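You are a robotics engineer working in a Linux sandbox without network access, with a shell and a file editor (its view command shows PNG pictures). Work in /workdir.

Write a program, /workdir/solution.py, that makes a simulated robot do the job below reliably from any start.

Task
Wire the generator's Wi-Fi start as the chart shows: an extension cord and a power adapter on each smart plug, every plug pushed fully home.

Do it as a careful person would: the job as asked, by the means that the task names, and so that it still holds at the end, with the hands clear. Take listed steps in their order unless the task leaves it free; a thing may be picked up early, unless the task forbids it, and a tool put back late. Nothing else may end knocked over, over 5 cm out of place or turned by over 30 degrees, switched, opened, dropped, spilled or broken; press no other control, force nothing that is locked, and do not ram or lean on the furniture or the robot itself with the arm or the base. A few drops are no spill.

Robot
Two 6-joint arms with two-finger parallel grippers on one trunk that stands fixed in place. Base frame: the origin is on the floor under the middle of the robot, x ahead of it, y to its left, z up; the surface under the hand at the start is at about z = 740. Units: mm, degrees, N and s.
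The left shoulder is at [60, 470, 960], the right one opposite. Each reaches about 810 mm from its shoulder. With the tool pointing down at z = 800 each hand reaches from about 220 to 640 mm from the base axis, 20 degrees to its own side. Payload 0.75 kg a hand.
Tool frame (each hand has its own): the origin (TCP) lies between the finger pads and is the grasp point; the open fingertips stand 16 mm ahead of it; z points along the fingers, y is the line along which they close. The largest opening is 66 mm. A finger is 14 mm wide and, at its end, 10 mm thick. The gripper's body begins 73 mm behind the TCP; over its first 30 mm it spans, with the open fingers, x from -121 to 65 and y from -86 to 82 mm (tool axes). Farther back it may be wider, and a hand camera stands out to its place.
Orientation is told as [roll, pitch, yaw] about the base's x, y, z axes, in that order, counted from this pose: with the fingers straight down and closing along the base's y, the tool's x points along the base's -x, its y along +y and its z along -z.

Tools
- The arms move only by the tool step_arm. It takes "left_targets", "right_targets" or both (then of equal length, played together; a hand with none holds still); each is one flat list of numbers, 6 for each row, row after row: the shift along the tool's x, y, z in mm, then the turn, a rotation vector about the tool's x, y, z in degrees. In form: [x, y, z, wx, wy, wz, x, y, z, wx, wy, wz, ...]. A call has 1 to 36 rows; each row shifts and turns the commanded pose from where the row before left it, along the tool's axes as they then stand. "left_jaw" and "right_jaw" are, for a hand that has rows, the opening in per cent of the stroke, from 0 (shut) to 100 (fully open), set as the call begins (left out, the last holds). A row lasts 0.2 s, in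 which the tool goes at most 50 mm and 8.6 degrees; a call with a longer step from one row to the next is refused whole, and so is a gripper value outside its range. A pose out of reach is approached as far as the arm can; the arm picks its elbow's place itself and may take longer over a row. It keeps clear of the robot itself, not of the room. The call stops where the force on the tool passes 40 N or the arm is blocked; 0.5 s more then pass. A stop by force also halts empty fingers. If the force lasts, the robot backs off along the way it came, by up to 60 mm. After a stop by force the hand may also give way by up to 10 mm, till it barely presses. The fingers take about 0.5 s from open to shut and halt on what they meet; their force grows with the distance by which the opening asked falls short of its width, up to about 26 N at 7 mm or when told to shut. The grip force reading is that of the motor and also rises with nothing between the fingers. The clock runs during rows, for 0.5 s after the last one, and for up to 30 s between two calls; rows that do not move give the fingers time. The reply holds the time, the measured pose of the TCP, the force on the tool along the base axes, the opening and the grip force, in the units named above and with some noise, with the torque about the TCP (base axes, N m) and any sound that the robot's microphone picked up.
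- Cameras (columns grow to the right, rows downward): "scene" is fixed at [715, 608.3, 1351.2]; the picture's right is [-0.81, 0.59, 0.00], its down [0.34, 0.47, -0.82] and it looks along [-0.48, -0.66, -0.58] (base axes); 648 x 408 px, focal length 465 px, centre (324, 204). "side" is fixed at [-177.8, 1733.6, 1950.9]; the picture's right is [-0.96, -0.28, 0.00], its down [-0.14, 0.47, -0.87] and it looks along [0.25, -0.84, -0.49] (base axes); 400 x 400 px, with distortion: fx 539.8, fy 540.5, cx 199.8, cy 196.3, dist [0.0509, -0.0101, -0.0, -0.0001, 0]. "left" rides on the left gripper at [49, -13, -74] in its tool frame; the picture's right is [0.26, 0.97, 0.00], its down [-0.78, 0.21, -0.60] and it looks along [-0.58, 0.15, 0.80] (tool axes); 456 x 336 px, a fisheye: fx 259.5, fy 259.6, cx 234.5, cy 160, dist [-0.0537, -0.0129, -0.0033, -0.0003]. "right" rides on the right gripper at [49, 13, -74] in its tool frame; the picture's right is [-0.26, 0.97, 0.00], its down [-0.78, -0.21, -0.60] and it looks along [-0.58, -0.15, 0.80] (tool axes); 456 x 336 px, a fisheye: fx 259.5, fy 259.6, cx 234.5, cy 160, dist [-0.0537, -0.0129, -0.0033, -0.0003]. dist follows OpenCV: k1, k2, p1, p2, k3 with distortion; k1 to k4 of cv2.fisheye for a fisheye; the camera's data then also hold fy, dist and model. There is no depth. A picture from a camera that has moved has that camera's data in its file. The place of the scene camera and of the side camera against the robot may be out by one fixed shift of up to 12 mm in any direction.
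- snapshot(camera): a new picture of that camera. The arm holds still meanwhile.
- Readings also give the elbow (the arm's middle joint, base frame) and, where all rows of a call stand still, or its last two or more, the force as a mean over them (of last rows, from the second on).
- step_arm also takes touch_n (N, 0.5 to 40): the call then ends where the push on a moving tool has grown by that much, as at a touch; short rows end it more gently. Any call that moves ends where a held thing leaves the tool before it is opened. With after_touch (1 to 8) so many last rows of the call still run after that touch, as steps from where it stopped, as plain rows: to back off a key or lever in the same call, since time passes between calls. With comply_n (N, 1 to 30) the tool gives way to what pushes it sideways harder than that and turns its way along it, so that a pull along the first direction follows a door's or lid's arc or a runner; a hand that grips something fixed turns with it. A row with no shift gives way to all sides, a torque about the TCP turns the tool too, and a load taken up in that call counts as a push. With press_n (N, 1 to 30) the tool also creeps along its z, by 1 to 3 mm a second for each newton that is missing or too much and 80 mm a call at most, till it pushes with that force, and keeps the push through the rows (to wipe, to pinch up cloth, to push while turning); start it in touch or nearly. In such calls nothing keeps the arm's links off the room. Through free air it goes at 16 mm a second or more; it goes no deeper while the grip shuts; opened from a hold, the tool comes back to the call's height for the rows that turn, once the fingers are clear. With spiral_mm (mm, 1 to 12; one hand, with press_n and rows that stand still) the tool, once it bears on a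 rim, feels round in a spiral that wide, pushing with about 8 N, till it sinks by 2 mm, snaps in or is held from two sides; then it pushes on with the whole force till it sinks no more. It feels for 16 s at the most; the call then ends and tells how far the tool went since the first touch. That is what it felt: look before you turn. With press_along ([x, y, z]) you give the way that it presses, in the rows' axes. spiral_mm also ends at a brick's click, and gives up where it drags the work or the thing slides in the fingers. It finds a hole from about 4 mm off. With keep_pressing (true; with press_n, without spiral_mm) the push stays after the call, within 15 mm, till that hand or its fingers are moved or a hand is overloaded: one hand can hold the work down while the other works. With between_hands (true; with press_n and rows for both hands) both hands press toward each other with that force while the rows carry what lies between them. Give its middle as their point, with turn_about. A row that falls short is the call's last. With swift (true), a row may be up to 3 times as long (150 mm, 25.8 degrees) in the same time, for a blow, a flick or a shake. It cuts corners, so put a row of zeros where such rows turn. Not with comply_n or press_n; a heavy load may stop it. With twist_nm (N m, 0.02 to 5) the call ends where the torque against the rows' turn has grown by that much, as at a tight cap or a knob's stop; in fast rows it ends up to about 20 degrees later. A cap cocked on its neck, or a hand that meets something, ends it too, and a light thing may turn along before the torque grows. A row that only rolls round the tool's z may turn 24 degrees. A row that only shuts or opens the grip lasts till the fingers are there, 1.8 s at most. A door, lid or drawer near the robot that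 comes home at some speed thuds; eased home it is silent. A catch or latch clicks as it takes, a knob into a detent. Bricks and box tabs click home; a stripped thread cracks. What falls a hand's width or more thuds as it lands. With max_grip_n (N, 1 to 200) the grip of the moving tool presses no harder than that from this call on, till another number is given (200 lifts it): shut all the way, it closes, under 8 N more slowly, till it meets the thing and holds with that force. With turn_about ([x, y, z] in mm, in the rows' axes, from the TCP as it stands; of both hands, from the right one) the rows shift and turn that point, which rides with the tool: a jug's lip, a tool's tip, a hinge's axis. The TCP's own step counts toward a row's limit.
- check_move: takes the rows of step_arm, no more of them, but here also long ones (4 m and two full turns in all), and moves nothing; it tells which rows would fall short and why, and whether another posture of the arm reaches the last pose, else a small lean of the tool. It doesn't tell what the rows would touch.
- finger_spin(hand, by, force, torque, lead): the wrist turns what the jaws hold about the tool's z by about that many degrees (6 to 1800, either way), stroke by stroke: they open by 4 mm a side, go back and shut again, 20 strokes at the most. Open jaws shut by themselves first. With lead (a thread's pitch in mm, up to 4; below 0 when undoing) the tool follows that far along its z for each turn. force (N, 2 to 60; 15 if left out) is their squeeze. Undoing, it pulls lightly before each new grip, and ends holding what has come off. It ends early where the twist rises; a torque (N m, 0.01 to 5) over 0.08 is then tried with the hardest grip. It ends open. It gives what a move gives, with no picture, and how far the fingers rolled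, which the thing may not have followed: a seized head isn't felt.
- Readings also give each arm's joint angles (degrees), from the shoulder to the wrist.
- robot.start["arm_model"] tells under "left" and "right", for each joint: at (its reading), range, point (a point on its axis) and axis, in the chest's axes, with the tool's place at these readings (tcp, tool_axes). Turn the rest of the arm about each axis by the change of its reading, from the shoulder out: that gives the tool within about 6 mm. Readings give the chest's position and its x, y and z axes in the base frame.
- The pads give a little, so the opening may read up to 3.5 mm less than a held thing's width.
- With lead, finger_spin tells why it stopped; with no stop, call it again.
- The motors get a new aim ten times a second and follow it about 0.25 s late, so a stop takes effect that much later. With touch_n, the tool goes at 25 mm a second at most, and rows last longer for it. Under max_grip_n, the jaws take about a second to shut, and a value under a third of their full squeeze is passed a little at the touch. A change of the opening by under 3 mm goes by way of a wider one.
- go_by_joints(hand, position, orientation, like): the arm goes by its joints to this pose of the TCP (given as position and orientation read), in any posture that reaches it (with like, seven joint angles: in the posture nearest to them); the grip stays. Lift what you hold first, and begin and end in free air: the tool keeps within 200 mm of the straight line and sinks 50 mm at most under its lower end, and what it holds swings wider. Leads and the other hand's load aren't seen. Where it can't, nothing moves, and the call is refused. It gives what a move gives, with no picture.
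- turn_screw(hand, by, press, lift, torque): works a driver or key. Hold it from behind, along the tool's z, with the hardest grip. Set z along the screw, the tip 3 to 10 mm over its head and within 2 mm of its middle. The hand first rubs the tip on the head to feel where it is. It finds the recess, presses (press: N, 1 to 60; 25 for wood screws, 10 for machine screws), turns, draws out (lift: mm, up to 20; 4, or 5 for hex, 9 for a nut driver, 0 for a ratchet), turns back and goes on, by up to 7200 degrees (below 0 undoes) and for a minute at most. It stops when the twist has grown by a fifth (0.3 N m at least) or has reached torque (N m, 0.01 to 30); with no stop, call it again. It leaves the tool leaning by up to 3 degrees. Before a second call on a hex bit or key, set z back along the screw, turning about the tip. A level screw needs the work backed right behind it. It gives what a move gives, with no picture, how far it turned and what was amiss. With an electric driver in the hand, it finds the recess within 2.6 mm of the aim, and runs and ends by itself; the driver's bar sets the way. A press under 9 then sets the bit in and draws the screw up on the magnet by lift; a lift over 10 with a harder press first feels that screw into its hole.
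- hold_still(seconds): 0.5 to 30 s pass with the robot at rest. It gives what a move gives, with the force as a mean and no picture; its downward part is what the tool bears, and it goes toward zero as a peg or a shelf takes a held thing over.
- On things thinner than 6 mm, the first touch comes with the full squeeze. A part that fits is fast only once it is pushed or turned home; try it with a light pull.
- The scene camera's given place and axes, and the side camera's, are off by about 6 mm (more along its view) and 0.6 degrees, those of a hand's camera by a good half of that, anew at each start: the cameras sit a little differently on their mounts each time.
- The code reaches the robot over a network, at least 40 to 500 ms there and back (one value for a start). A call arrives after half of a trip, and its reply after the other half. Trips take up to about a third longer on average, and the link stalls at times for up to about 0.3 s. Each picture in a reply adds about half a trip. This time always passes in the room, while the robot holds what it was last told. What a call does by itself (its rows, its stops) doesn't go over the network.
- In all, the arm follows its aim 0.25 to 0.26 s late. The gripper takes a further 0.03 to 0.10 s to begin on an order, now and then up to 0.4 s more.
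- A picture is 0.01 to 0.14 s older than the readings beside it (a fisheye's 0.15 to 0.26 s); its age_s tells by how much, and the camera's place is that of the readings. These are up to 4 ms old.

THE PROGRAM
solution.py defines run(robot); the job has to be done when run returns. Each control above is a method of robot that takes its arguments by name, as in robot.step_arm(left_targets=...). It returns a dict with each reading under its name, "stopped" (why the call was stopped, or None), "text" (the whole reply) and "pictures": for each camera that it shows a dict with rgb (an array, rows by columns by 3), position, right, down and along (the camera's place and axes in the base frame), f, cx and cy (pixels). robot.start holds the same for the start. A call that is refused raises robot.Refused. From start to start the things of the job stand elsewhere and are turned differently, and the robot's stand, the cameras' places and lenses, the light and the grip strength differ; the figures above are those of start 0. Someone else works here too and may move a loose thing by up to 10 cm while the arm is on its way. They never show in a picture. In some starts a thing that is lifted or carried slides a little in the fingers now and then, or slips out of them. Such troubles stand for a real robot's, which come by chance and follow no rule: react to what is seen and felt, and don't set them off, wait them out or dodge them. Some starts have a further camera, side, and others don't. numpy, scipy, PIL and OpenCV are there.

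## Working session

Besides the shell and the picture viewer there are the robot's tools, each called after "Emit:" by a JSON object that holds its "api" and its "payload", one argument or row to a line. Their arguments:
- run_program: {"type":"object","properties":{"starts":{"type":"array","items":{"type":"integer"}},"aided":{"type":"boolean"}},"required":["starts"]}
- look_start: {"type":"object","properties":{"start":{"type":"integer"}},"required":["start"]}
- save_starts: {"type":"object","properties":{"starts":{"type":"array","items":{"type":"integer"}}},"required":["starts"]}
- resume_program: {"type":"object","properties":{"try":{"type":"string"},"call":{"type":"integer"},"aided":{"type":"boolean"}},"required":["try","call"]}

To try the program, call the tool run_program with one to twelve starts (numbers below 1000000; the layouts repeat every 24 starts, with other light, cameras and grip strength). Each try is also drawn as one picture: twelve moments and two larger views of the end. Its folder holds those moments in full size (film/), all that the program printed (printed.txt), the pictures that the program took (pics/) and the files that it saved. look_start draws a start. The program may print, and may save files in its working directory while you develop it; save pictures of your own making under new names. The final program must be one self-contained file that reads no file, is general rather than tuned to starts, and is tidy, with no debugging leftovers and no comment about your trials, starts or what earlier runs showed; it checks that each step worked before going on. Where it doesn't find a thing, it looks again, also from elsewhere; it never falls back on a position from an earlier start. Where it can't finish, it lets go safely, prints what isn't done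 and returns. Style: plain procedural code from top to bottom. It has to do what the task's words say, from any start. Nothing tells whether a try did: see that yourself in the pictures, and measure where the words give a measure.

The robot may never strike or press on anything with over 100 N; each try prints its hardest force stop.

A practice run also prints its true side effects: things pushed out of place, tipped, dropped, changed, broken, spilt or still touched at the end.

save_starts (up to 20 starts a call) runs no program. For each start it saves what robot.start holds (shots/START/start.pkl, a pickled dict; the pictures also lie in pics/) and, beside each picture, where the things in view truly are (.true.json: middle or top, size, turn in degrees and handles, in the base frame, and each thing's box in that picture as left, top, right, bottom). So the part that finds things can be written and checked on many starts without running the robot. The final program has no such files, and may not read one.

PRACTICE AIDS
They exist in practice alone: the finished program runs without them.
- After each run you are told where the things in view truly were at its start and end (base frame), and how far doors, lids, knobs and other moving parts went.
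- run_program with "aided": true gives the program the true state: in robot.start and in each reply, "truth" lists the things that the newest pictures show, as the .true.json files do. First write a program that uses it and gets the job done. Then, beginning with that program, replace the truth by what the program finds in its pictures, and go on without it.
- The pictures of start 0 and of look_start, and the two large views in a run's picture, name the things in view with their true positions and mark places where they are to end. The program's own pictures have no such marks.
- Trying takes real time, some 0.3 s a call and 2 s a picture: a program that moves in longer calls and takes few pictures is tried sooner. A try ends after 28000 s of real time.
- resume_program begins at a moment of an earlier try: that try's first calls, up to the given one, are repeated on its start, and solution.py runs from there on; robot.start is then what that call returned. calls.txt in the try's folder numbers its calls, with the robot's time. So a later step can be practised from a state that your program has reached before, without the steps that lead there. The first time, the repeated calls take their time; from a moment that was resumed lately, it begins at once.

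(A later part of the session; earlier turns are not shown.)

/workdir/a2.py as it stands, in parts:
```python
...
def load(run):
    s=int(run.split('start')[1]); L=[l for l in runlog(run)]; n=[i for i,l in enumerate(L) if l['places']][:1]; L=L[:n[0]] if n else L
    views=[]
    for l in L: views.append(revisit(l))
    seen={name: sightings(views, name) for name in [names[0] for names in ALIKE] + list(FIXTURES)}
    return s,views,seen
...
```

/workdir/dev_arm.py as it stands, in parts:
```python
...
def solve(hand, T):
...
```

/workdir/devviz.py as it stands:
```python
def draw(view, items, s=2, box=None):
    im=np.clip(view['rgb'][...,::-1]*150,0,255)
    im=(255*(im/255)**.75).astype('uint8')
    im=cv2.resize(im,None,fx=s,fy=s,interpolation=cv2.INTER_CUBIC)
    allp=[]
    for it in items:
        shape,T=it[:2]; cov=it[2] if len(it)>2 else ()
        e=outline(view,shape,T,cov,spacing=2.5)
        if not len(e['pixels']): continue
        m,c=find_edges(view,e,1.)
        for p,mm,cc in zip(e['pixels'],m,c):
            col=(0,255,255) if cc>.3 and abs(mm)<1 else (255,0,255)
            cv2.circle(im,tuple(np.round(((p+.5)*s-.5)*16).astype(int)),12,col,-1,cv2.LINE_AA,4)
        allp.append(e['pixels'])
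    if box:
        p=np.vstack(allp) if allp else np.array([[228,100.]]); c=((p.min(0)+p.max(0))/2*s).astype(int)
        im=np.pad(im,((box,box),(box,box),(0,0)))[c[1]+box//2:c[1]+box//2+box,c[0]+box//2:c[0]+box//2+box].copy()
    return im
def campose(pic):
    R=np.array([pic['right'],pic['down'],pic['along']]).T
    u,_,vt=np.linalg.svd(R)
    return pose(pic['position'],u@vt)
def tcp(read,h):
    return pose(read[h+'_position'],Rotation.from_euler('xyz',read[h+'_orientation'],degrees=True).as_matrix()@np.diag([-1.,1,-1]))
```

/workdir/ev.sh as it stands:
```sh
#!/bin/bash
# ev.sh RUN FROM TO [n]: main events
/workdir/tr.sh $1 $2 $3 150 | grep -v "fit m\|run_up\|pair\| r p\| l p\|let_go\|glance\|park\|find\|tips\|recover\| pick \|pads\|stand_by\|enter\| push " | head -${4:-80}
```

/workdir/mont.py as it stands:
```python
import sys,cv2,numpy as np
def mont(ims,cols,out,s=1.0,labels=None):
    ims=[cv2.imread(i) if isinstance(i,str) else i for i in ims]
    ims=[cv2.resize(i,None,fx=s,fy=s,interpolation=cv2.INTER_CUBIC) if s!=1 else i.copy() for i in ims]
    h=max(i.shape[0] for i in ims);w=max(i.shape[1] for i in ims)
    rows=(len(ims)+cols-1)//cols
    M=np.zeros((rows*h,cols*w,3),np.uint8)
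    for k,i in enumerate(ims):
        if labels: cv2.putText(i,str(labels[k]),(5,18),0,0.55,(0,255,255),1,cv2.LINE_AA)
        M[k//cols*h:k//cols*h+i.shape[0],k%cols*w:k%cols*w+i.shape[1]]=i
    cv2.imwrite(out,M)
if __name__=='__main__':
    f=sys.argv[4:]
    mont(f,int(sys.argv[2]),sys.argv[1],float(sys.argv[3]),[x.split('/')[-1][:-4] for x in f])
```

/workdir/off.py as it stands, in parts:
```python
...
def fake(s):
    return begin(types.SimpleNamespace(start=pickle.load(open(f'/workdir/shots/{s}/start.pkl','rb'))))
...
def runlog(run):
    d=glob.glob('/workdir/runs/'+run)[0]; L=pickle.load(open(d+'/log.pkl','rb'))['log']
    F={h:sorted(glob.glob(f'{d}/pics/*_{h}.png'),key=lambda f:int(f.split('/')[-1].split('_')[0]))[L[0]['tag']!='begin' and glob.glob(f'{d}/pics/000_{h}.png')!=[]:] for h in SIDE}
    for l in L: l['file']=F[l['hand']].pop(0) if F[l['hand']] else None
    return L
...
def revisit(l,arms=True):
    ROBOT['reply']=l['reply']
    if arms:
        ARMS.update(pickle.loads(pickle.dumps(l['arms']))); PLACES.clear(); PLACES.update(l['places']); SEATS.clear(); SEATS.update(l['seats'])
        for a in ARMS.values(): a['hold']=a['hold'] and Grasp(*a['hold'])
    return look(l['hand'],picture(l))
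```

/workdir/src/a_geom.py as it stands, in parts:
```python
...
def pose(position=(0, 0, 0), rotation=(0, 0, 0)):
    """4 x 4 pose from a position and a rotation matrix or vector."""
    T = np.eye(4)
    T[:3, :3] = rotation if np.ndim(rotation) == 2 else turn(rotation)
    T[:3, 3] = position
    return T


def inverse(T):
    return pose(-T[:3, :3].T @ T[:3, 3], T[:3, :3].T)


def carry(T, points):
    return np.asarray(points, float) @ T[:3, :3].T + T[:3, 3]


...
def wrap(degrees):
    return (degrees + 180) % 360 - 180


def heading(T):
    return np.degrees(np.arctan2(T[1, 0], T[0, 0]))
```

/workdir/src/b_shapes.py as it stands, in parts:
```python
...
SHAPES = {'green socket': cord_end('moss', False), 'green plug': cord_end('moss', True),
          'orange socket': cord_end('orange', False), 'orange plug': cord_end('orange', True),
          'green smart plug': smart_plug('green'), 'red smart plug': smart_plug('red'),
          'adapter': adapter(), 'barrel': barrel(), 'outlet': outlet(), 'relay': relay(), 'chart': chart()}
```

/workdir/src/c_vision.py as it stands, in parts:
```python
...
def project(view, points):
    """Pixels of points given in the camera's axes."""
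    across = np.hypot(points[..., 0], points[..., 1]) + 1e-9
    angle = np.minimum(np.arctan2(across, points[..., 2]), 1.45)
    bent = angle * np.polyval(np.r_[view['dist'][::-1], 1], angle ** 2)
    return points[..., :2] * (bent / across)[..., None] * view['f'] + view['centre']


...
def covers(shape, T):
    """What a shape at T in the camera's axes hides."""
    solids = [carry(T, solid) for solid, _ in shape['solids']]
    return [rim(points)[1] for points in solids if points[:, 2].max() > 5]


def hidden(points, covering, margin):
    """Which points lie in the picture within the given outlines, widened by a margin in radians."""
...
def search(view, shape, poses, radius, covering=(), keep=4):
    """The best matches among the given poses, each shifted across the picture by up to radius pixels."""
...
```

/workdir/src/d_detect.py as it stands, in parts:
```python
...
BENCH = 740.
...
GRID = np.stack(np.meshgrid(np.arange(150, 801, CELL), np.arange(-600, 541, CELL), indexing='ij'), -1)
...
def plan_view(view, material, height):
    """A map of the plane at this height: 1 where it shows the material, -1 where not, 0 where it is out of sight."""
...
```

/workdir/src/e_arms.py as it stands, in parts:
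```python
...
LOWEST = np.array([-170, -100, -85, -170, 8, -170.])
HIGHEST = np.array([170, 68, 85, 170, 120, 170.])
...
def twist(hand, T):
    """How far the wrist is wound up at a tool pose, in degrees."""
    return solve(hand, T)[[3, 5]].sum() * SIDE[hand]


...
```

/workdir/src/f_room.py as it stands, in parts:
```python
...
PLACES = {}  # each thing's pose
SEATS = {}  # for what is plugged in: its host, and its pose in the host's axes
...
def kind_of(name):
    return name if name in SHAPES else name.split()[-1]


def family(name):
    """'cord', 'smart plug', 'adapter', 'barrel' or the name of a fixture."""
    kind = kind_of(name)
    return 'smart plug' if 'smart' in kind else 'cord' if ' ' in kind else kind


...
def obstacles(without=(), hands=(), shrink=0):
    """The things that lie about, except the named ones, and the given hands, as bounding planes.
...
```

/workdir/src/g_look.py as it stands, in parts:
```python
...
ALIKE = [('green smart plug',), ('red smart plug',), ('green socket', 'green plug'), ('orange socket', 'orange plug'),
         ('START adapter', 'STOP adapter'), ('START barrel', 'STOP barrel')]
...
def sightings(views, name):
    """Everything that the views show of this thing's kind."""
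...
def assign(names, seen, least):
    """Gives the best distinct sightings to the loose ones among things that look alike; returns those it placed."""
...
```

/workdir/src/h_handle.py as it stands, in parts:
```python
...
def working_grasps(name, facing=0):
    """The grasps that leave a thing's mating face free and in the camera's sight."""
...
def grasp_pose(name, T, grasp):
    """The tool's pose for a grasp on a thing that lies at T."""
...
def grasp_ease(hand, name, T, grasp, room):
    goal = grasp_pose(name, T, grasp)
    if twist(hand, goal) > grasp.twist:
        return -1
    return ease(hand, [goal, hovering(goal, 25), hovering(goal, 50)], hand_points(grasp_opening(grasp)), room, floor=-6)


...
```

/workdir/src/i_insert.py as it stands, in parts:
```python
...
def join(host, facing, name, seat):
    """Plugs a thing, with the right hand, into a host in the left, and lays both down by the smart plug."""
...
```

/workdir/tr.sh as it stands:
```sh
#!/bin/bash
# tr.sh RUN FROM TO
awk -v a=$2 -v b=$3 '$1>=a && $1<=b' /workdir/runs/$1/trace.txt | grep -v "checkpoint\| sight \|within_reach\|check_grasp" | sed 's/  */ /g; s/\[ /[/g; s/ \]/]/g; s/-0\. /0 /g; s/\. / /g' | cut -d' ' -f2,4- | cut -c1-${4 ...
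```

View /workdir/v/a.png

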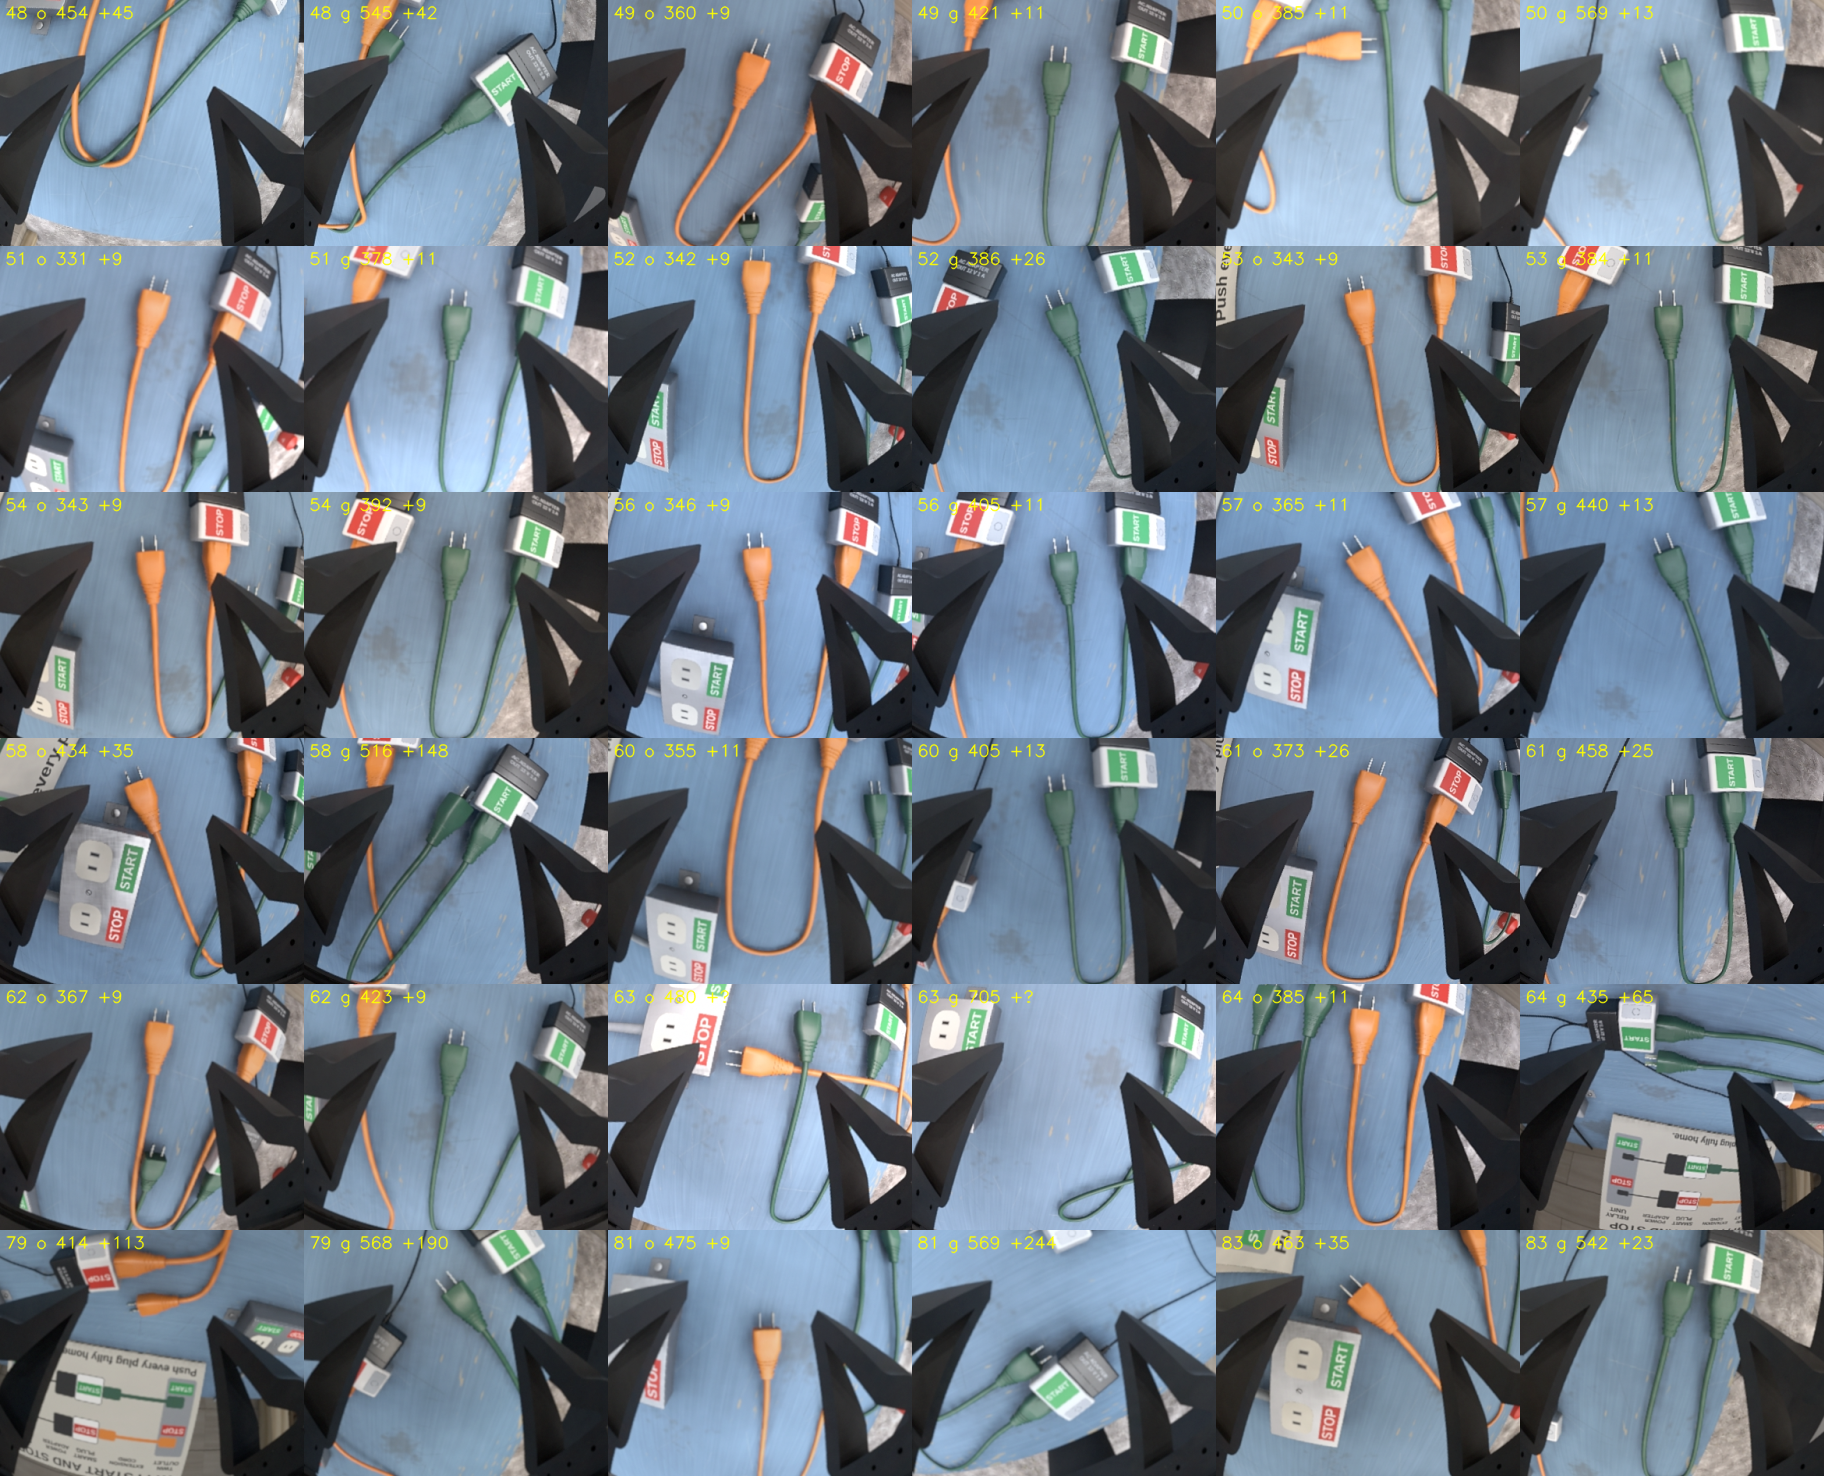

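```bash
cd /workdir && ls runs | wc -l; cat runs/*/trace.txt 2>/dev/null | grep "TEXT" | sed 's/.*TEXT //; s/[0-9]\+/N/g' | cut -c1-130 | sort | uniq -c | sort -rn | head -20; for d in runs/0[23]*; do [ -f $d/trace.txt ] && grep -H "not where it was\|shifted in\|not seen in the f" $d/trace.txt | sed 's/  */ /g' | cut -c6-110; done | head -50
```

```text
83
    306 ['heard: snap']
     18 ['stopped in row N (left hand): the force on the tool passed its limit at N N (the readings are from after the stop); the commande
      7 ['stopped in row N (right hand): the arm was blocked; the commanded pose is now the measured one']
      2 ['stopped in row N (left hand): the arm was blocked; the commanded pose is now the measured one']
      2 ['left hand out of reach, approached as far as the arm can: row N (row N: joint N at its end (N is at the shoulder); short by N.N 
      2 ['heard: thud']
      2 ['heard: pop']
      1 ['stopped in row N (right hand): the force on the tool passed its limit at N N (the readings are from after the stop); the command
      1 ['heard: rip']
      1 ["right hand out of reach, approached as far as the arm can: row N (row N: the arm would meet the robot's body; short by N.N mm an
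      1 ["left hand out of reach, approached as far as the arm can: row N (row N: the arm would meet the robot's body; short by N.N mm and
027_start0/trace.txt: 509 1094 TROUBLE the orange plug is not seen in the fingers
027_start0/trace.txt: 534 1157 TROUBLE the orange plug is not seen in the fingers
027_start0/trace.txt: 663 1450 TROUBLE the orange plug is not seen in the fingers
027_start2/trace.txt: 460 1058 TROUBLE the orange plug is not seen in the fingers
027_start2/trace.txt: 539 1227 TROUBLE the orange socket is not where it was
028_start12/trace.txt: 328 832 TROUBLE the red smart plug is not where it was
028_start12/trace.txt: 432 1061 TROUBLE the STOP adapter is not where it was
028_start12/trace.txt: 542 1356 TROUBLE the orange socket is not where it was
028_start12/trace.txt: 590 1456 TROUBLE the orange plug is not seen in the fingers
028_start13/trace.txt: 737 1724 TROUBLE the orange plug is not where it was
028_start5/trace.txt: 467 940 TROUBLE the green plug is not seen in the fingers
028_start5/trace.txt: 484 970 TROUBLE the green plug is not seen in the fingers
028_start8/trace.txt: 199 476 TROUBLE the green smart plug is not where it was
029_start32/trace.txt: 191 511 TROUBLE the green socket is not where it was
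029_start32/trace.txt: 223 592 TROUBLE the green socket is not where it was
029_start32/trace.txt: 255 671 TROUBLE the green socket is not where it was
029_start32/trace.txt: 495 1262 TROUBLE the green socket is not where it was
029_start32/trace.txt: 507 1294 TROUBLE the green socket is not where it was
029_start32/trace.txt: 517 1319 TROUBLE the green socket is not where it was
029_start33/trace.txt: 54 182 TROUBLE the STOP barrel has shifted in the fingers
029_start37/trace.txt: 579 1207 TROUBLE the orange plug is not seen in the fingers
031_start39/trace.txt: 587 1328 TROUBLE the orange plug is not where it was
031_start45/trace.txt: 464 1050 TROUBLE the green plug is not where it was
031_start45/trace.txt: 474 1072 TROUBLE the green plug is not where it was
031_start45/trace.txt: 484 1092 TROUBLE the green plug is not where it was
031_start45/trace.txt: 492 1111 TROUBLE the green plug is not where it was
031_start45/trace.txt: 502 1132 TROUBLE the green plug is not where it was
031_start45/trace.txt: 513 1155 TROUBLE the green plug is not where it was
036_start57/trace.txt: 531 1247 TROUBLE the green plug has shifted in the fingers
037_start58/trace.txt: 518 1140 TROUBLE the green plug is not where it was
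```

```bash
cd /workdir && cp -r src old/src_037b 2>/dev/null; cat > s47.py <<'E'
from off import *
CORDS={}
FLOOR=np.dstack([GRID, np.full(GRID.shape[:2], BENCH + 3.5)])
def note_cords(view):
    sight = FLOOR - view['camera'][:3, 3]
    steep = np.linalg.norm(sight, axis=-1) < -1.8 * sight[..., 2]
    for colour, material in (('orange', 'orange'), ('green', 'moss')):
        shown = plan_view(view, material, 3.5) * steep
        things = [cover for name, T in PLACES.items() if family(name) != 'cord' or colour in name
                  for cover in covers(SHAPES[kind_of(name)], inverse(view['camera']) @ T)]
        cord = shown > 0
        cord[cord] = ~hidden(carry(inverse(view['camera']), FLOOR[cord]), things, .015)
        _, labels, stats, _ = cv2.connectedComponentsWithStats(np.uint8(cord))
        cord &= stats[labels, 4] > 10
        CORDS[colour] = np.where(shown, cord, CORDS.get(colour, False))
ims=[];lab=[]
for run,calls in eval(sys.argv[1]):
    L=runlog(run)
    for k,l in enumerate(L):
        if l['call'] in calls and l['tag']=='look_at':
            v=revisit(l); CORDS.clear(); t0=time.time()
            for names in ALIKE:
                if any(o not in SEATS for o in names): assign(names,sightings([v],names[0]),.62)
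            t1=time.time(); note_cords(v); print(run,l['call'],'%.2f %.2f'%(t1-t0,time.time()-t1),[c.sum() for c in CORDS.values()])
            im=(255*(cv2.imread(l['file'])/255)**.8).astype('uint8')
            for c,col in (('orange',(255,0,255)),('green',(0,255,255))):
                for p in project(v,carry(inverse(v['camera']),FLOOR[CORDS[c]])): cv2.circle(im,tuple(np.round(p).astype(int)),1,col,-1)
            ims.append(im); lab.append(f"{run[9:]} {l['call']}")
mont(ims,4,'v/a.png',1,lab)
E
python3 s47.py "[('037_start81',[394,569,584]),('037_start63',[305,351,480]),('037_start58',[434,516,572]),('037_start79',[414,568]),('036_start48',[454,545]),('037_start64',[435]),('036_start50',[385]),('036_start53',[343])]"
```

```text
037_start81 394 0.44 0.02 [np.int64(196), np.int64(216)]
037_start81 569 0.72 0.01 [np.int64(0), np.int64(130)]
037_start81 584 0.71 0.01 [np.int64(0), np.int64(199)]
037_start63 305 0.83 0.02 [np.int64(242), np.int64(126)]
037_start63 351 0.82 0.02 [np.int64(298), np.int64(201)]
037_start63 480 0.61 0.02 [np.int64(230), np.int64(194)]
037_start58 434 0.77 0.02 [np.int64(184), np.int64(246)]
037_start58 516 0.60 0.02 [np.int64(147), np.int64(331)]
037_start58 572 0.26 0.01 [np.int64(78), np.int64(66)]
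037_start79 414 0.83 0.02 [np.int64(147), np.int64(0)]
037_start79 568 0.51 0.02 [np.int64(64), np.int64(53)]
036_start48 454 0.58 0.02 [np.int64(241), np.int64(291)]
036_start48 545 0.51 0.02 [np.int64(141), np.int64(212)]
037_start64 435 0.75 0.02 [np.int64(0), np.int64(242)]
036_start50 385 0.67 0.02 [np.int64(70), np.int64(215)]
036_start53 343 0.89 0.02 [np.int64(197), np.int64(0)]
```

View /workdir/v/a.png

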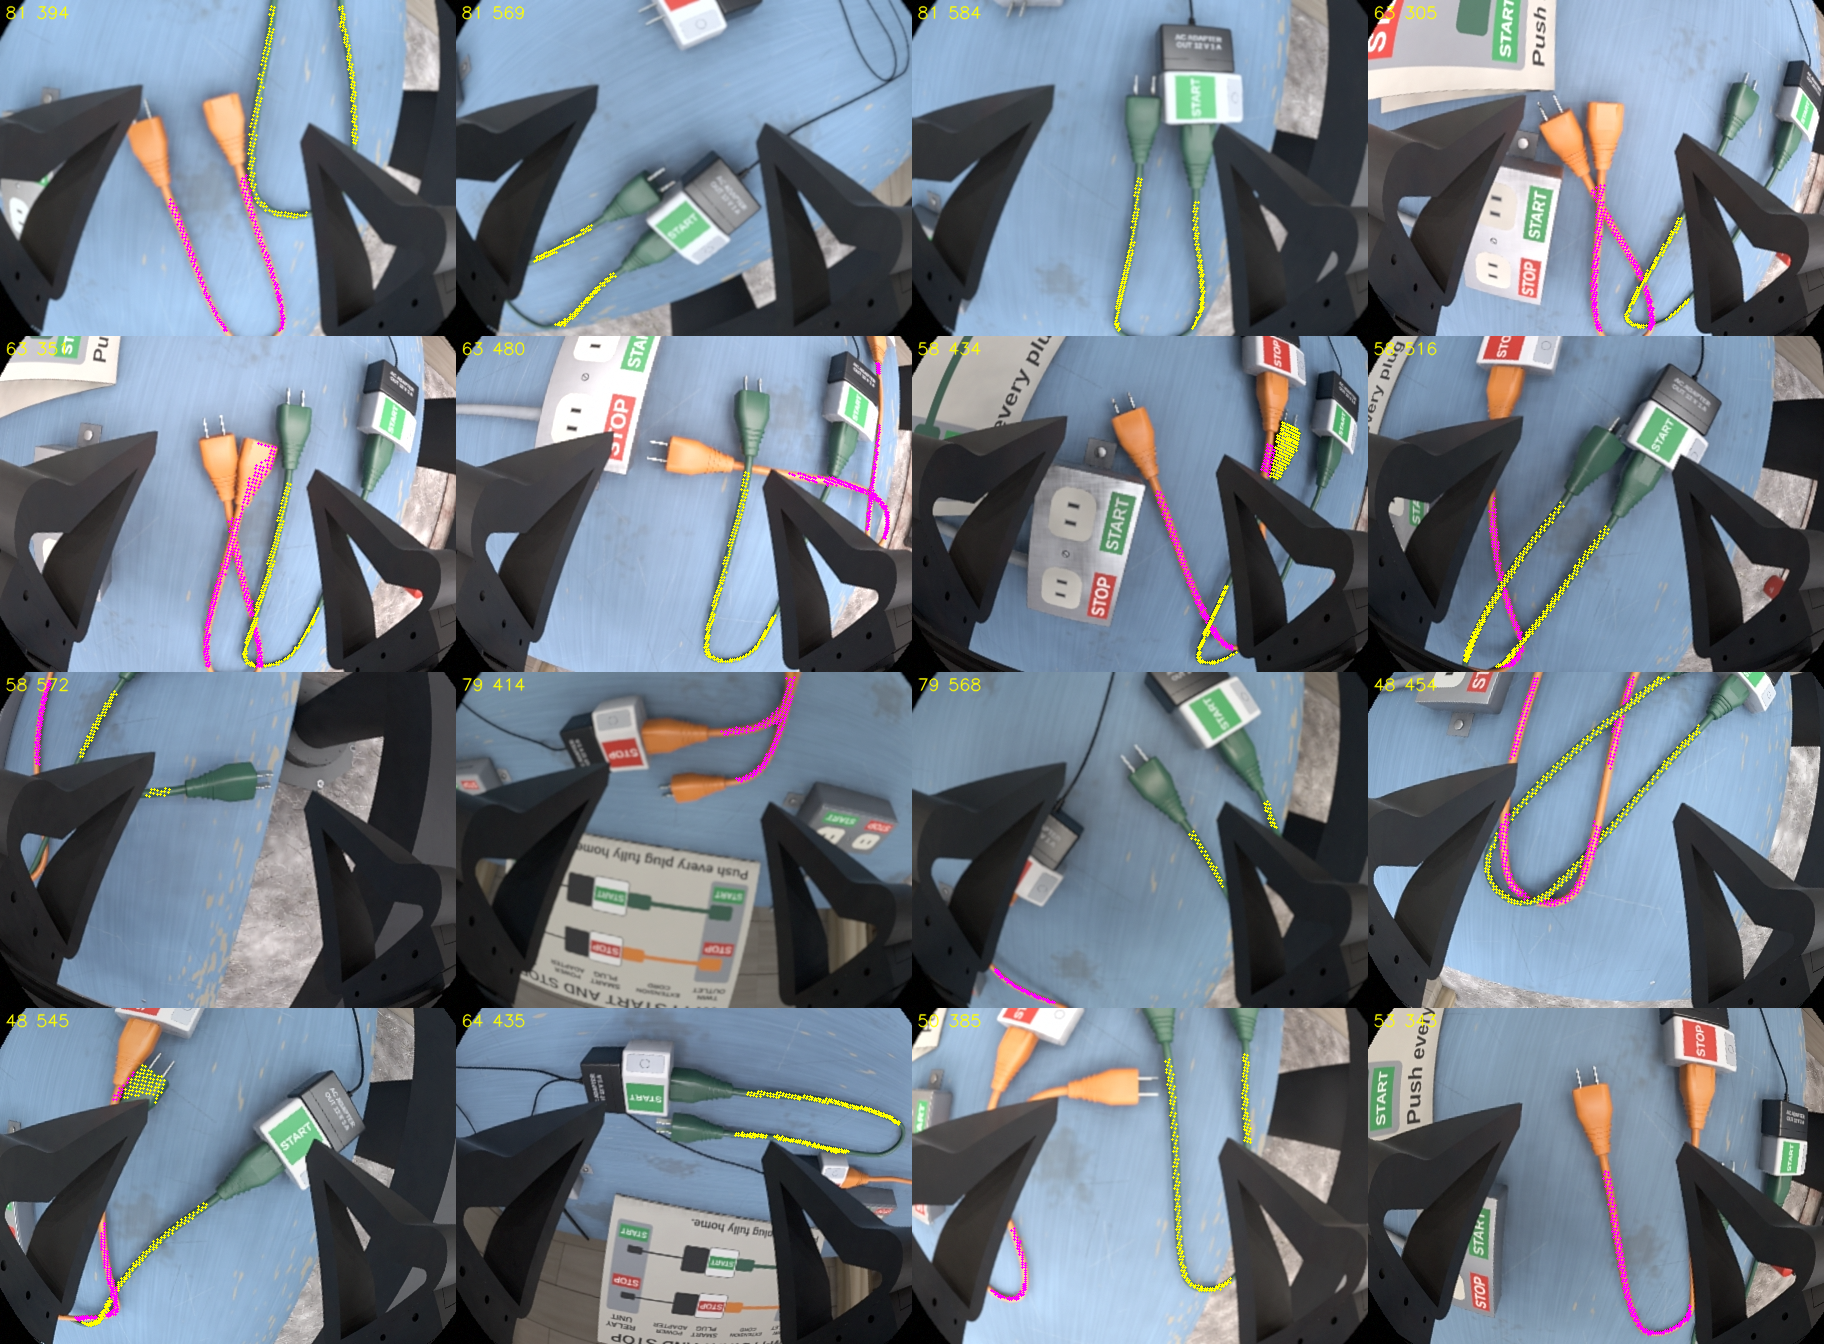

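```bash
cd /workdir && ./ev.sh 037_start79 405 760 200 | grep -v "before shut\|opening\|fetch .* [08] left$" | cut -c1-90 | head -90; grep -h -A12 "take left \(green\|orange\) \(plug\|socket\).*True" runs/03[567]*/trace.txt >/dev/null; cat > s48.py <<'E'
import glob,re,numpy as np
O=[];P=[]
for d in sorted(glob.glob('runs/03[1-7]*')):
    tk=None
    for l in open(d+'/trace.txt'):
        if ' take ' in l: tk=l if re.search('(green|orange) (plug|socket)',l) and 'True' in l else None
        if tk and ' opening ' in l: O.append(float(l.split()[-1]))
        if tk and ' pads ' in l: P.append([float(x) for x in re.findall(r'-?\d+\.\d*',l.split('pads')[1])]); tk=None
print(sorted(O)); P=np.array(P); print(np.percentile(P,[0,5,50,95,100],axis=0).round(1))
E
python3 s48.py
```

```text
407 lay_down right
407 put_down right [474 -77 756.]/102
411 plug_into_box orange plug outlet STOP
412 uncover left orange plug
414 take left orange plug G((-14, 0) f180 s0 t-43) False
423 put_down left [405 -12 750.]/-70
429 take left orange plug G((-75, 0) f180 s0 t-12) False
438 put_down left [389 38 750.]/-81
444 take left orange plug G((-40, 0) f180 s12 t0) False
451 put_down left [446 141 750.]/-70
457 take left orange plug G((-40, 0) f180 s0 t0) False
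464 put_down left [454 201 750.]/-66
470 take left orange plug G((-40, 0) f180 s0 t0) False
477 put_down left [465 251 750.]/-57
483 take left orange plug G((-14, 0) f180 s0 t0) False
490 put_down left [480 300 750.]/-47
494 TROUBLE the orange plug is out of reach
498 plug_into_box orange plug outlet STOP
498 uncover left orange plug
500 take left orange plug G((-14, 0) f180 s0 t0) False
507 put_down left [528 293 750.]/-55
513 take left orange plug G((-14, 0) f0 s-4 t43) True
527 insert left outlet [0 31 0.]/180
559 TEXT ['heard: snap']
562 plug_into_box green plug outlet START
562 uncover left green plug
571 take right green plug G((-40, 0) f0 s0 t0) False
578 put_down right [329 -46 750.]/-84
588 take right green plug G((-40, 0) f0 s0 t0) False
595 put_down right [314 -3 750.]/-97
602 take left green plug G((-40, 0) f180 s0 t0) False
611 put_down left [345 49 750.]/-92
617 take left green plug G((-14, 0) f180 s0 t-24) False
626 put_down left [381 78 750.]/-75
632 take left green plug G((-14, 0) f180 s0 t-43) False
641 put_down left [420 112 750.]/-71
647 take left green plug G((-14, 0) f180 s0 t-12) False
656 put_down left [429 158 750.]/-66
660 TROUBLE the green plug is out of reach
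664 plug_into_box green plug outlet START
664 uncover left green plug
671 take right red smart plug G((-18.5, 5.1) f180 s0 t-24) False
680 put_down right [530 -28 756.]/57
687 take left green plug G((-14, 0) f180 s0 t0) False
693 TROUBLE something is in the way at the green plug
697 plug_into_box green plug outlet START
697 uncover left green plug
704 take right red smart plug G((-18.5, 5.1) f0 s0 t24) False
713 put_down right [540 -79 756.]/72
720 take left green plug G((-75, 0) f180 s0 t0) False
726 TROUBLE something is in the way at the green plug
730 plug_into_box green plug outlet START
730 uncover left green plug
736 take left green plug G((-14, 0) f180 s0 t0) False
743 put_down left [445 45 750.]/-76
749 take left green plug G((-14, 0) f0 s0 t32) True
758 insert left outlet [0 -31 0.]/180
[20.0, 20.3, 25.1, 25.3, 25.3, 25.3, 25.3, 25.4, 25.4, 25.4, 25.4, 25.4, 25.4, 25.4, 25.4, 25.5, 25.5, 25.5, 25.5, 25.5, 25.5, 25.5, 25.5, 25.5, 25.5, 25.5, 25.5, 25.5, 25.5, 25.5, 25.5, 25.5, 25.6, 25.6, 25.6, 25.6, 25.6, 25.6, 25.6, 25.6, 25.6, 25.6, 25.6, 25.6, 25.6, 25.7, 25.7, 25.7, 25.7, 25.7, 25.8, 25.8, 25.8, 25.8, 25.8, 25.8, 25.8, 25.8, 25.8, 25.8, 25.8, 25.8, 25.8, 25.8, 25.8, 25.9, 25.9, 25.9, 25.9, 25.9, 25.9, 25.9, 25.9, 25.9, 25.9, 25.9, 25.9, 25.9, 25.9, 25.9, 26.0, 26.0, 26.0, 26.0, 26.0, 26.0, 26.0, 26.0, 26.0, 26.0, 26.0, 26.0, 26.1, 26.1, 26.1, 26.1, 26.2, 26.3, 26.5, 28.0]
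[[-18.6  -0.2  -1.4]
 [-17.3  -0.1  -0.2]
 [-14.9   0.    1.4]
 [-13.    0.2   2.9]
 [-12.    1.6   3.3]]
```

```bash
cd /workdir && cat > s49.py <<'E'
from off import *
import re
D=[]
for d in sorted(glob.glob('runs/0[23]*')):
    try: L=pickle.load(open(d+'/log.pkl','rb'))['log']; T=open(d+'/trace.txt').read().split('\n')
    except Exception: continue
    tk=None
    for i,l in enumerate(T):
        m=re.search(r'take (\w+) ((?:green|orange) (?:plug|socket)) G\(\((-?\d+).*False',l)
        if m: tk=m
        elif ' take ' in l: tk=None
        if tk and ' put_down ' in l:
            c=int(l.split()[0]); v=[float(x) for x in re.findall(r'-?\d+\.?\d*',l.split('put_down')[1])]; n=tk[2]
            b=[e for e in L if e['call']<=c][-1]['places'][n]
            nx=[int(x.split()[0]) for x in T[i:] if ' take ' in x or 'TROUBLE' in x or 'park left' in x][:1]
            a=[e for e in L if nx and e['call']>nx[0]][:1]
            if a:
                a=a[0]['places'][n]; D.append((d[5:8]+d[13:],n,int(tk[3]),b[0,3],b[1,3],heading(b),v[0],v[1],v[3],a[0,3],a[1,3],heading(a)))
            tk=None
pickle.dump(D,open('fetches.pkl','wb'))
for r in D:
    if r[0]>'031':
        anchor=np.array(r[3:5])-260*np.array([np.cos(np.radians(r[5])),np.sin(np.radians(r[5]))]); w=np.array(r[6:8])-anchor
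        print(r[0],r[1][:8].ljust(8),'%4d  from %3d %4d /%4d  by %4d %4d  to /%4d  got /%4d (%3d %3d) natural %4d'%(r[2],*r[3:6],r[6]-r[3],r[7]-r[4],r[8],r[11],r[9]-r[6],r[10]-r[7],np.degrees(np.arctan2(w[1],w[0]))))
print(len(D))
E
python3 s49.py
```

```text
031t34 orange s  -14  from 487  150 / -33  by   39  -36  to / -19  got / -31 ( -3  -3) natural  -35
031t34 orange p  -40  from 573  173 /  35  by  -79   32  to /   4  got /  42 (-10  46) natural   53
031t38 green pl  -75  from 433  137 / -79  by   59  -41  to / -82  got / -69 ( 17   3) natural  -70
031t38 green pl  -75  from 511   97 / -70  by -101   82  to / -70  got / -55 ( 24  14) natural  -94
031t38 green pl  -14  from 463  220 / -34  by   34   -3  to / -65  got / -55 (  4   1) natural  -31
031t38 green pl  -14  from 499  218 / -57  by  -57  100  to / -55  got / -34 ( 15  -7) natural  -54
031t38 green pl  -75  from 457  310 / -35  by -125   -3  to / -65  got / -64 ( -2   0) natural  -60
031t39 orange s  -75  from 528  130 / -79  by  -15  -36  to / -64  got / -75 (-17   0) natural  -83
031t39 orange s  -75  from 495   93 / -75  by    3  -58  to / -60  got / -75 (-16  -8) natural  -77
031t39 orange p -105  from 504   29 / -55  by   34   25  to / -57  got / -45 (  8  17) natural  -46
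031t39 orange s  -14  from 518   51 / -81  by  -20  -22  to / -81  got / -80 (  1  -2) natural  -86
031t39 orange p  -40  from 585   43 / -36  by  -96  168  to /  -4  got / -26 ( 23 -39) natural    7
031t40 green so  -75  from 322  115 / -87  by  -21   18  to / -88  got / -92 ( -4  -4) natural  -92
031t40 orange s  -14  from 308    9 /-107  by   38   77  to /-108  got /-103 (  0  -6) natural -103
031t40 orange s  -14  from 347   84 /-102  by  141   75  to / -88  got / -76 (  0 -13) natural  -64
031t40 orange s  -14  from 488  150 / -76  by   20   16  to / -77  got / -70 (  0 -10) natural  -70
031t40 orange p -105  from 445   57 /-106  by  -61    0  to /-107  got /-108 ( -8   1) natural -118
031t41 orange p  -75  from 513  -36 / -87  by   23   40  to / -72  got / -68 (  5  -3) natural  -80
031t45 orange s  -14  from 493   78 /-121  by  -34   -2  to / -92  got /-124 (-13  -3) natural -127
031t45 orange s  -14  from 447   73 /-122  by    4   -3  to / -94  got /-117 (-11  -2) natural -121
031t45 orange p  -14  from 538  -16 / -96  by    5   45  to / -67  got / -76 ( -3   3) natural  -96
031t55 orange s  -14  from 517  -45 /-111  by  -54   40  to / -81  got / -80 (  2  -4) natural -126
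031t59 orange s  -40  from 423  -32 /-101  by    0   60  to /-101  got /-101 ( -2  -6) natural -104
031t59 orange p  -14  from 405  -78 / 168  by  -80  114  to /-161  got / 171 (  2   6) natural  153
031t59 orange p  -14  from 330   42 / 171  by   38  123  to / 157  got / 156 ( -8  -2) natural  143
031t59 green pl  -75  from 314 -118 / -80  by   21   19  to / -81  got / -75 (  2  -1) natural  -75
036t48 green so  -75  from 263   45 / -94  by   16  182  to /-111  got /-126 (-16   5) natural  -94
036t48 orange s  -14  from 434   75 / -35  by   13  -44  to / -66  got / -60 (  0   1) natural  -40
036t48 orange s  -14  from 449   32 / -60  by  -80  200  to / -61  got / -53 (  0   1) natural  -30
036t48 orange s  -14  from 368  235 / -53  by   37  -42  to / -68  got / -66 (  0  -2) natural  -52
036t48 green pl  -40  from 386   53 /-110  by  -16   39  to / -97  got /-119 (-17  -8) natural -117
036t48 green pl  -40  from 353   87 /-119  by  -60  117  to /-119  got /-159 (-22   2) natural -150
036t50 orange p  -14  from 487   39 /-129  by  -81   81  to /-130  got /-129 (  0  -1) natural -154
036t50 orange s  -40  from 447  125 /-108  by  -40   80  to /-109  got / -97 ( 11  -7) natural -125
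036t50 orange s  -40  from 418  197 / -97  by   60    0  to / -98  got / -94 (  1  -2) natural  -84
036t52 green pl  -14  from 369   52 / -55  by   -6   -1  to / -85  got / -67 (  7  -3) natural  -56
037t58 orange p -105  from 575  137 / -54  by  -62   21  to / -70  got / -57 ( 21   2) natural  -64
037t58 orange p  -40  from 533  160 / -58  by  -39   41  to / -58  got / -40 ( 14   3) natural  -61
037t58 green pl  -75  from 420  137 /-115  by  -99   61  to /-113  got /-145 (  4  10) natural -140
037t58 green pl  -40  from 324  211 /-141  by  -41   58  to /-142  got /-159 ( -4   0) natural -157
037t58 green pl  -75  from 278  264 /-158  by   61   40  to /-159  got /-152 (  0 -15) natural -163
037t58 green pl  -40  from 340  287 /-150  by   46   12  to /-106  got /-131 (-20   1) natural -147
037t61 orange p  -14  from 521   86 / -94  by   26    0  to / -65  got / -85 ( -7   0) natural  -88
037t61 green pl  -40  from 354   18 / -74  by   39    0  to / -74  got / -73 (  0   0) natural  -66
037t63 orange s -105  from 529  132 / -79  by  -17  -37  to / -64  got / -79 (-19  -2) natural  -83
037t63 orange p  -75  from 527  103 / -58  by   -5   82  to / -73  got / -72 (  0  -2) natural  -47
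037t63 orange s  -75  from 499  179 / -80  by  -39  -19  to / -81  got / -91 (-18   0) natural  -89
037t63 orange s  -75  from 441  157 / -92  by   40  121  to / -92  got /-102 (-18  -2) natural  -78
037t63 orange s  -40  from 467  272 / -95  by -141   25  to /-100  got /-131 (-12  13) natural -125
037t63 orange p  -14  from 523  296 /   2  by   -4   10  to / -42  got /  -7 (  2   9) natural    5
037t63 green pl  -14  from 481  263 / -69  by    0  -42  to / -69  got / -69 (  1   0) natural  -72
037t63 orange p  -14  from 520  317 /  -5  by  -21 -157  to /   9  got /  -8 ( -3  -4) natural  -37
037t63 orange p  -14  from 493  156 /  -8  by  -19  -63  to / -23  got / -32 (  6   0) natural  -22
037t63 orange p  -14  from 481   92 / -33  by -169  194  to / -77  got / -77 (  1   1) natural   46
037t64 green so  -75  from 322  116 / -87  by  -43    0  to /-103  got /-101 (  0  -1) natural  -97
037t64 green pl  -40  from 479  -72 / -92  by -117   62  to / -91  got / -90 (  3  -2) natural -122
037t64 green pl -105  from 369  -15 / -97  by  -59    0  to / -97  got / -96 (  2  -3) natural -110
037t64 green pl   13  from 313  -14 / -97  by  125   17  to / -66  got / -66 (  1  -1) natural  -69
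037t79 orange s  -14  from 517  -41 /-111  by  -29    0  to / -68  got / -76 (  2  -3) natural -116
037t79 orange p  -14  from 543  -54 / -71  by -138   42  to / -70  got / -51 ( 49  12) natural -105
037t79 orange p  -75  from 455    0 / -51  by  -66   38  to / -81  got / -39 ( 62  26) natural  -60
037t79 orange p  -40  from 451   66 / -38  by   -5   74  to / -70  got / -36 ( 33   4) natural  -23
037t79 orange p  -40  from 479  145 / -36  by  -25   55  to / -66  got / -26 ( 35  -5) natural  -28
037t79 orange p  -40  from 490  196 / -26  by  -25   54  to / -57  got / -17 ( 18  14) natural  -16
037t79 orange p  -14  from 484  265 / -17  by   -4   34  to / -47  got / -47 (  0   0) natural  -10
037t79 orange p  -14  from 494  301 / -10  by   33   -8  to / -55  got / -29 ( 15 -35) natural  -11
037t79 green pl  -40  from 357  -82 / -39  by  -28   36  to / -84  got / -52 ( 34 -14) natural  -36
037t79 green pl  -40  from 363  -61 / -51  by  -49   58  to / -97  got / -47 ( 60 -24) natural  -52
037t79 green pl  -40  from 375  -27 / -47  by  -30   76  to / -92  got / -29 ( 63  -5) natural  -37
037t79 green pl  -14  from 410   43 / -29  by  -29   34  to / -75  got / -26 ( 26 -19) natural  -25
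037t79 green pl  -14  from 409   58 / -26  by   10   53  to / -71  got / -36 ( 14 -10) natural  -14
037t79 green pl  -14  from 434  101 / -36  by   -5   56  to / -66  got / -65 ( -1   0) natural  -25
037t79 green pl  -14  from 451   48 / -46  by   -6   -3  to / -76  got / -51 (  8  -2) natural  -47
037t81 orange s  -75  from 391   49 / -64  by  -63   59  to / -78  got / -79 (  8   0) natural  -74
037t81 green pl  -40  from 339  -65 / -82  by   36  -17  to / -97  got / -89 (  6   2) natural  -75
037t83 orange p  -75  from 566  105 / -32  by  -45   -3  to / -63  got / -31 ( 37  18) natural  -39
037t83 orange p  -40  from 557  120 / -31  by  -24  -64  to / -62  got / -51 (  3   0) natural  -45
037t83 green pl  -75  from 347 -117 / -90  by   40   -1  to / -90  got / -84 (  2   0) natural  -81
124
```

```bash
cd /workdir && cat > s50.py <<'E'
from off import *
D=[r for r in pickle.load(open('fetches.pkl','rb')) if np.hypot(r[9]-r[6],r[10]-r[7])+abs(wrap(r[11]-r[8]))>2.5]
A=np.array([r[2:] for r in D],float); hold,x0,y0,h0,x1,y1,h1,x2,y2,h2=A.T
c,s=np.cos(np.radians(h0)),np.sin(np.radians(h0)); f=(x1-x0)*c+(y1-y0)*s; l=-(x1-x0)*s+(y1-y0)*c
laid,got=wrap(h1-h0),wrap(h2-h0)
def model(p): n=np.degrees(np.arctan2(l,p[0]+p[1]*f)); return n+p[2]*(laid-n)
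print(len(D),'rms none',np.median(abs(got)),'as laid',np.percentile(abs(got-laid),[50,75,90]))
for p in ([260,1,0],[260,1,.3],[220,.5,.3],least_squares(lambda p:model(p)-got,[260,1,.3],loss='soft_l1',f_scale=5).x): print(np.round(p,2),np.percentile(abs(model(p)-got),[50,75,90]))
for nm,m in (('body',hold>-20),('tail',hold==-40),('cord',hold<-50)):
    p=least_squares(lambda p:(model(p)-got)[m],[260,1,.3],loss='soft_l1',f_scale=5).x; print(nm,m.sum(),p.round(2),np.percentile(abs(model(p)-got)[m],[50,75,90]))
# sideways spring of the face against the change of heading
d=np.radians(wrap(h2-h1)); c1,s1=np.cos(np.radians(h1)),np.sin(np.radians(h1)); side=-(x2-x1)*s1+(y2-y1)*c1; fw=(x2-x1)*c1+(y2-y1)*s1
for nm,m in (('body',hold>-20),('tail',hold==-40),('cord',hold<-50)): print(nm,'pivot',(side[m]@d[m])/(d[m]@d[m]),np.percentile(abs(side[m]),[50,90]))
E
python3 s50.py
```

```text
117 rms none 10.079492704421114 as laid [12.31 24.5  34.67]
[260   1   0] [ 9.49 20.36 32.33]
[260.    1.    0.3] [ 9.25 15.61 26.17]
[220.    0.5   0.3] [ 9.03 16.44 25.83]
[264.97  -0.27   0.32] [ 9.03 14.74 24.95]
body 39 [393.81  -1.79   0.49] [ 6.93 12.32 19.89]
tail 45 [277.6   -0.6    0.11] [ 8.58 17.36 22.53]
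cord 33 [317.7   -0.07  -0.06] [ 8.94 14.84 19.13]
body pivot 20.732613973469682 [ 4.61 10.38]
tail pivot 56.21288384861963 [14.24 45.43]
cord pivot -8.515825485199725 [15.65 34.04]
```

```bash
cd /workdir && cat > s51.py <<'E'
from off import *
fake(0); PLACES.clear()
st=pickle.load(open('shots/0/start.pkl','rb')); print([j['range'] for j in st['arm_model']['left']['joints']] if 'joints' in st['arm_model']['left'] else st['arm_model']['left'])
room=obstacles()
H=list(range(-180,60,10))
print('        '+''.join('%4d'%h for h in H))
for x,y in [(330,0),(330,150),(330,280),(420,-60),(420,60),(420,180),(420,300),(500,-40),(500,80),(500,200),(500,300),(570,100)]:
    row=''
    for h in H:
        T=pose((x,y,750.5),(0,0,h)); G=working_grasps('green plug')
        e=max(grasp_ease('left','green plug',T,g,room) for g in G)
        q=solve('left',grasp_pose('green plug',T,G[0]))
        row+='%4s'%('#' if e>.6 else '+' if e>.15 else 'tw' if twist('left',grasp_pose('green plug',T,G[0]))>50 else 'j%d'%(1+np.argmin(np.minimum(q-LOWEST,HIGHEST-q))))
    print('%3d %4d'%(x,y),row)
for h in (-70,-55,-40,-25,-10): print(h,solve('left',grasp_pose('green plug',pose((420,150,750.5),(0,0,h)),G[0])))
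E
python3 s51.py
```

```text
{'at': [54.4, 28.36, 0.0, 60.2, -0.03, 92.18, 54.35], 'range': [[-175.0, 175.0], [-104.0, 70.0], [0.0, 0.0], [2.0, 178.0], [-175.0, 175.0], [-105.0, 126.0], [-175.0, 175.0]], 'point': [[60.0, 470.0, -48.1], [60.0, 470.0, 0.0], [60.0, 470.0, 0.0], [173.4, 311.5, 235.7], [289.8, 148.9, 240.7], [348.0, 67.7, 243.2], [347.3, 68.8, 138.5]], 'axis': [[0.0, 0.0, -1.0], [0.8131, 0.5821, 0.0], [0.0, 0.0, 0.0], [0.8131, 0.5821, 0.0], [-0.5819, 0.8129, -0.0251], [0.8131, 0.5821, 0.0005], [0.0071, -0.0107, 0.9999]], 'slides': [False, False, False, False, False, False, False], 'tcp': [346.7, 69.8, 43.5], 'tool_axes': [[-1.0, 0.0001, 0.0063], [0.0002, 0.9999, 0.0107], [-0.0063, 0.0107, -0.9999]]}
        -180-170-160-150-140-130-120-110-100 -90 -80 -70 -60 -50 -40 -30 -20 -10   0  10  20  30  40  50
330    0   j2  j2   +   #   #   #   #   #   #   #   #   #  tw  tw  tw  tw  tw  tw  tw  tw  tw  tw  tw  tw
330  150    #   #   #   #   #   #   #   #   #   #   #   #   #  j4  tw  tw  tw  tw  tw  tw  tw  tw  tw  tw
330  280    #   #   #   #   #   #   #   #   #   #   #   #   #   +  j4  tw  tw  tw  tw  tw  tw  tw  tw  tw
420  -60   j2  j2  j2  j2  j2  j2  j2   +   #   #   #   #   #  tw  tw  tw  tw  tw  tw  tw  tw  tw  tw  tw
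420   60   j2  j2  j2   +   #   #   #   #   #   #   #   #   #   +  tw  tw  tw  tw  tw  tw  tw  tw  tw  tw
420  180    #   #   #   #   #   #   #   #   #   #   #   #   #   #   +  tw  tw  tw  tw  tw  tw  tw  tw  tw
420  300    #   #   #   #   #   #   #   #   #   #   #   #   #   #   #   #  tw  tw  tw  tw  tw  tw  tw  tw
500  -40   j2  j2  j2  j2  j2  j2  j2  j2  j2   +   #   #   #   +  tw  tw  tw  tw  tw  tw  tw  tw  tw  tw
500   80   j2  j2  j2  j2  j2  j2   +   #   #   #   #   #   #   #  tw  tw  tw  tw  tw  tw  tw  tw  tw  tw
500  200   j2  j2  j2   +   #   #   #   #   #   #   #   #   #   #   +  tw  tw  tw  tw  tw  tw  tw  tw  tw
500  300    +   +   #   #   #   #   #   #   #   #   #   #   #   #   #   #  tw  tw  tw  tw  tw  tw  tw  tw
570  100   j2  j2  j2  j2  j2  j2  j2  j2   +   #   #   #   #   #   #  tw  tw  tw  tw  tw  tw  tw  tw  tw
-70 [-31.63  32.85  25.92 -83.56  20.99 -63.93]
-55 [ -36.56   31.21   29.85 -113.73   11.43  -50.56]
-40 [-42.27  30.74  30.99 169.01   6.84   9.06]
-25 [-47.88  31.47  29.22 105.01  13.35  55.52]
-10 [-52.54  33.36  24.73  79.15  23.26  64.86]
```

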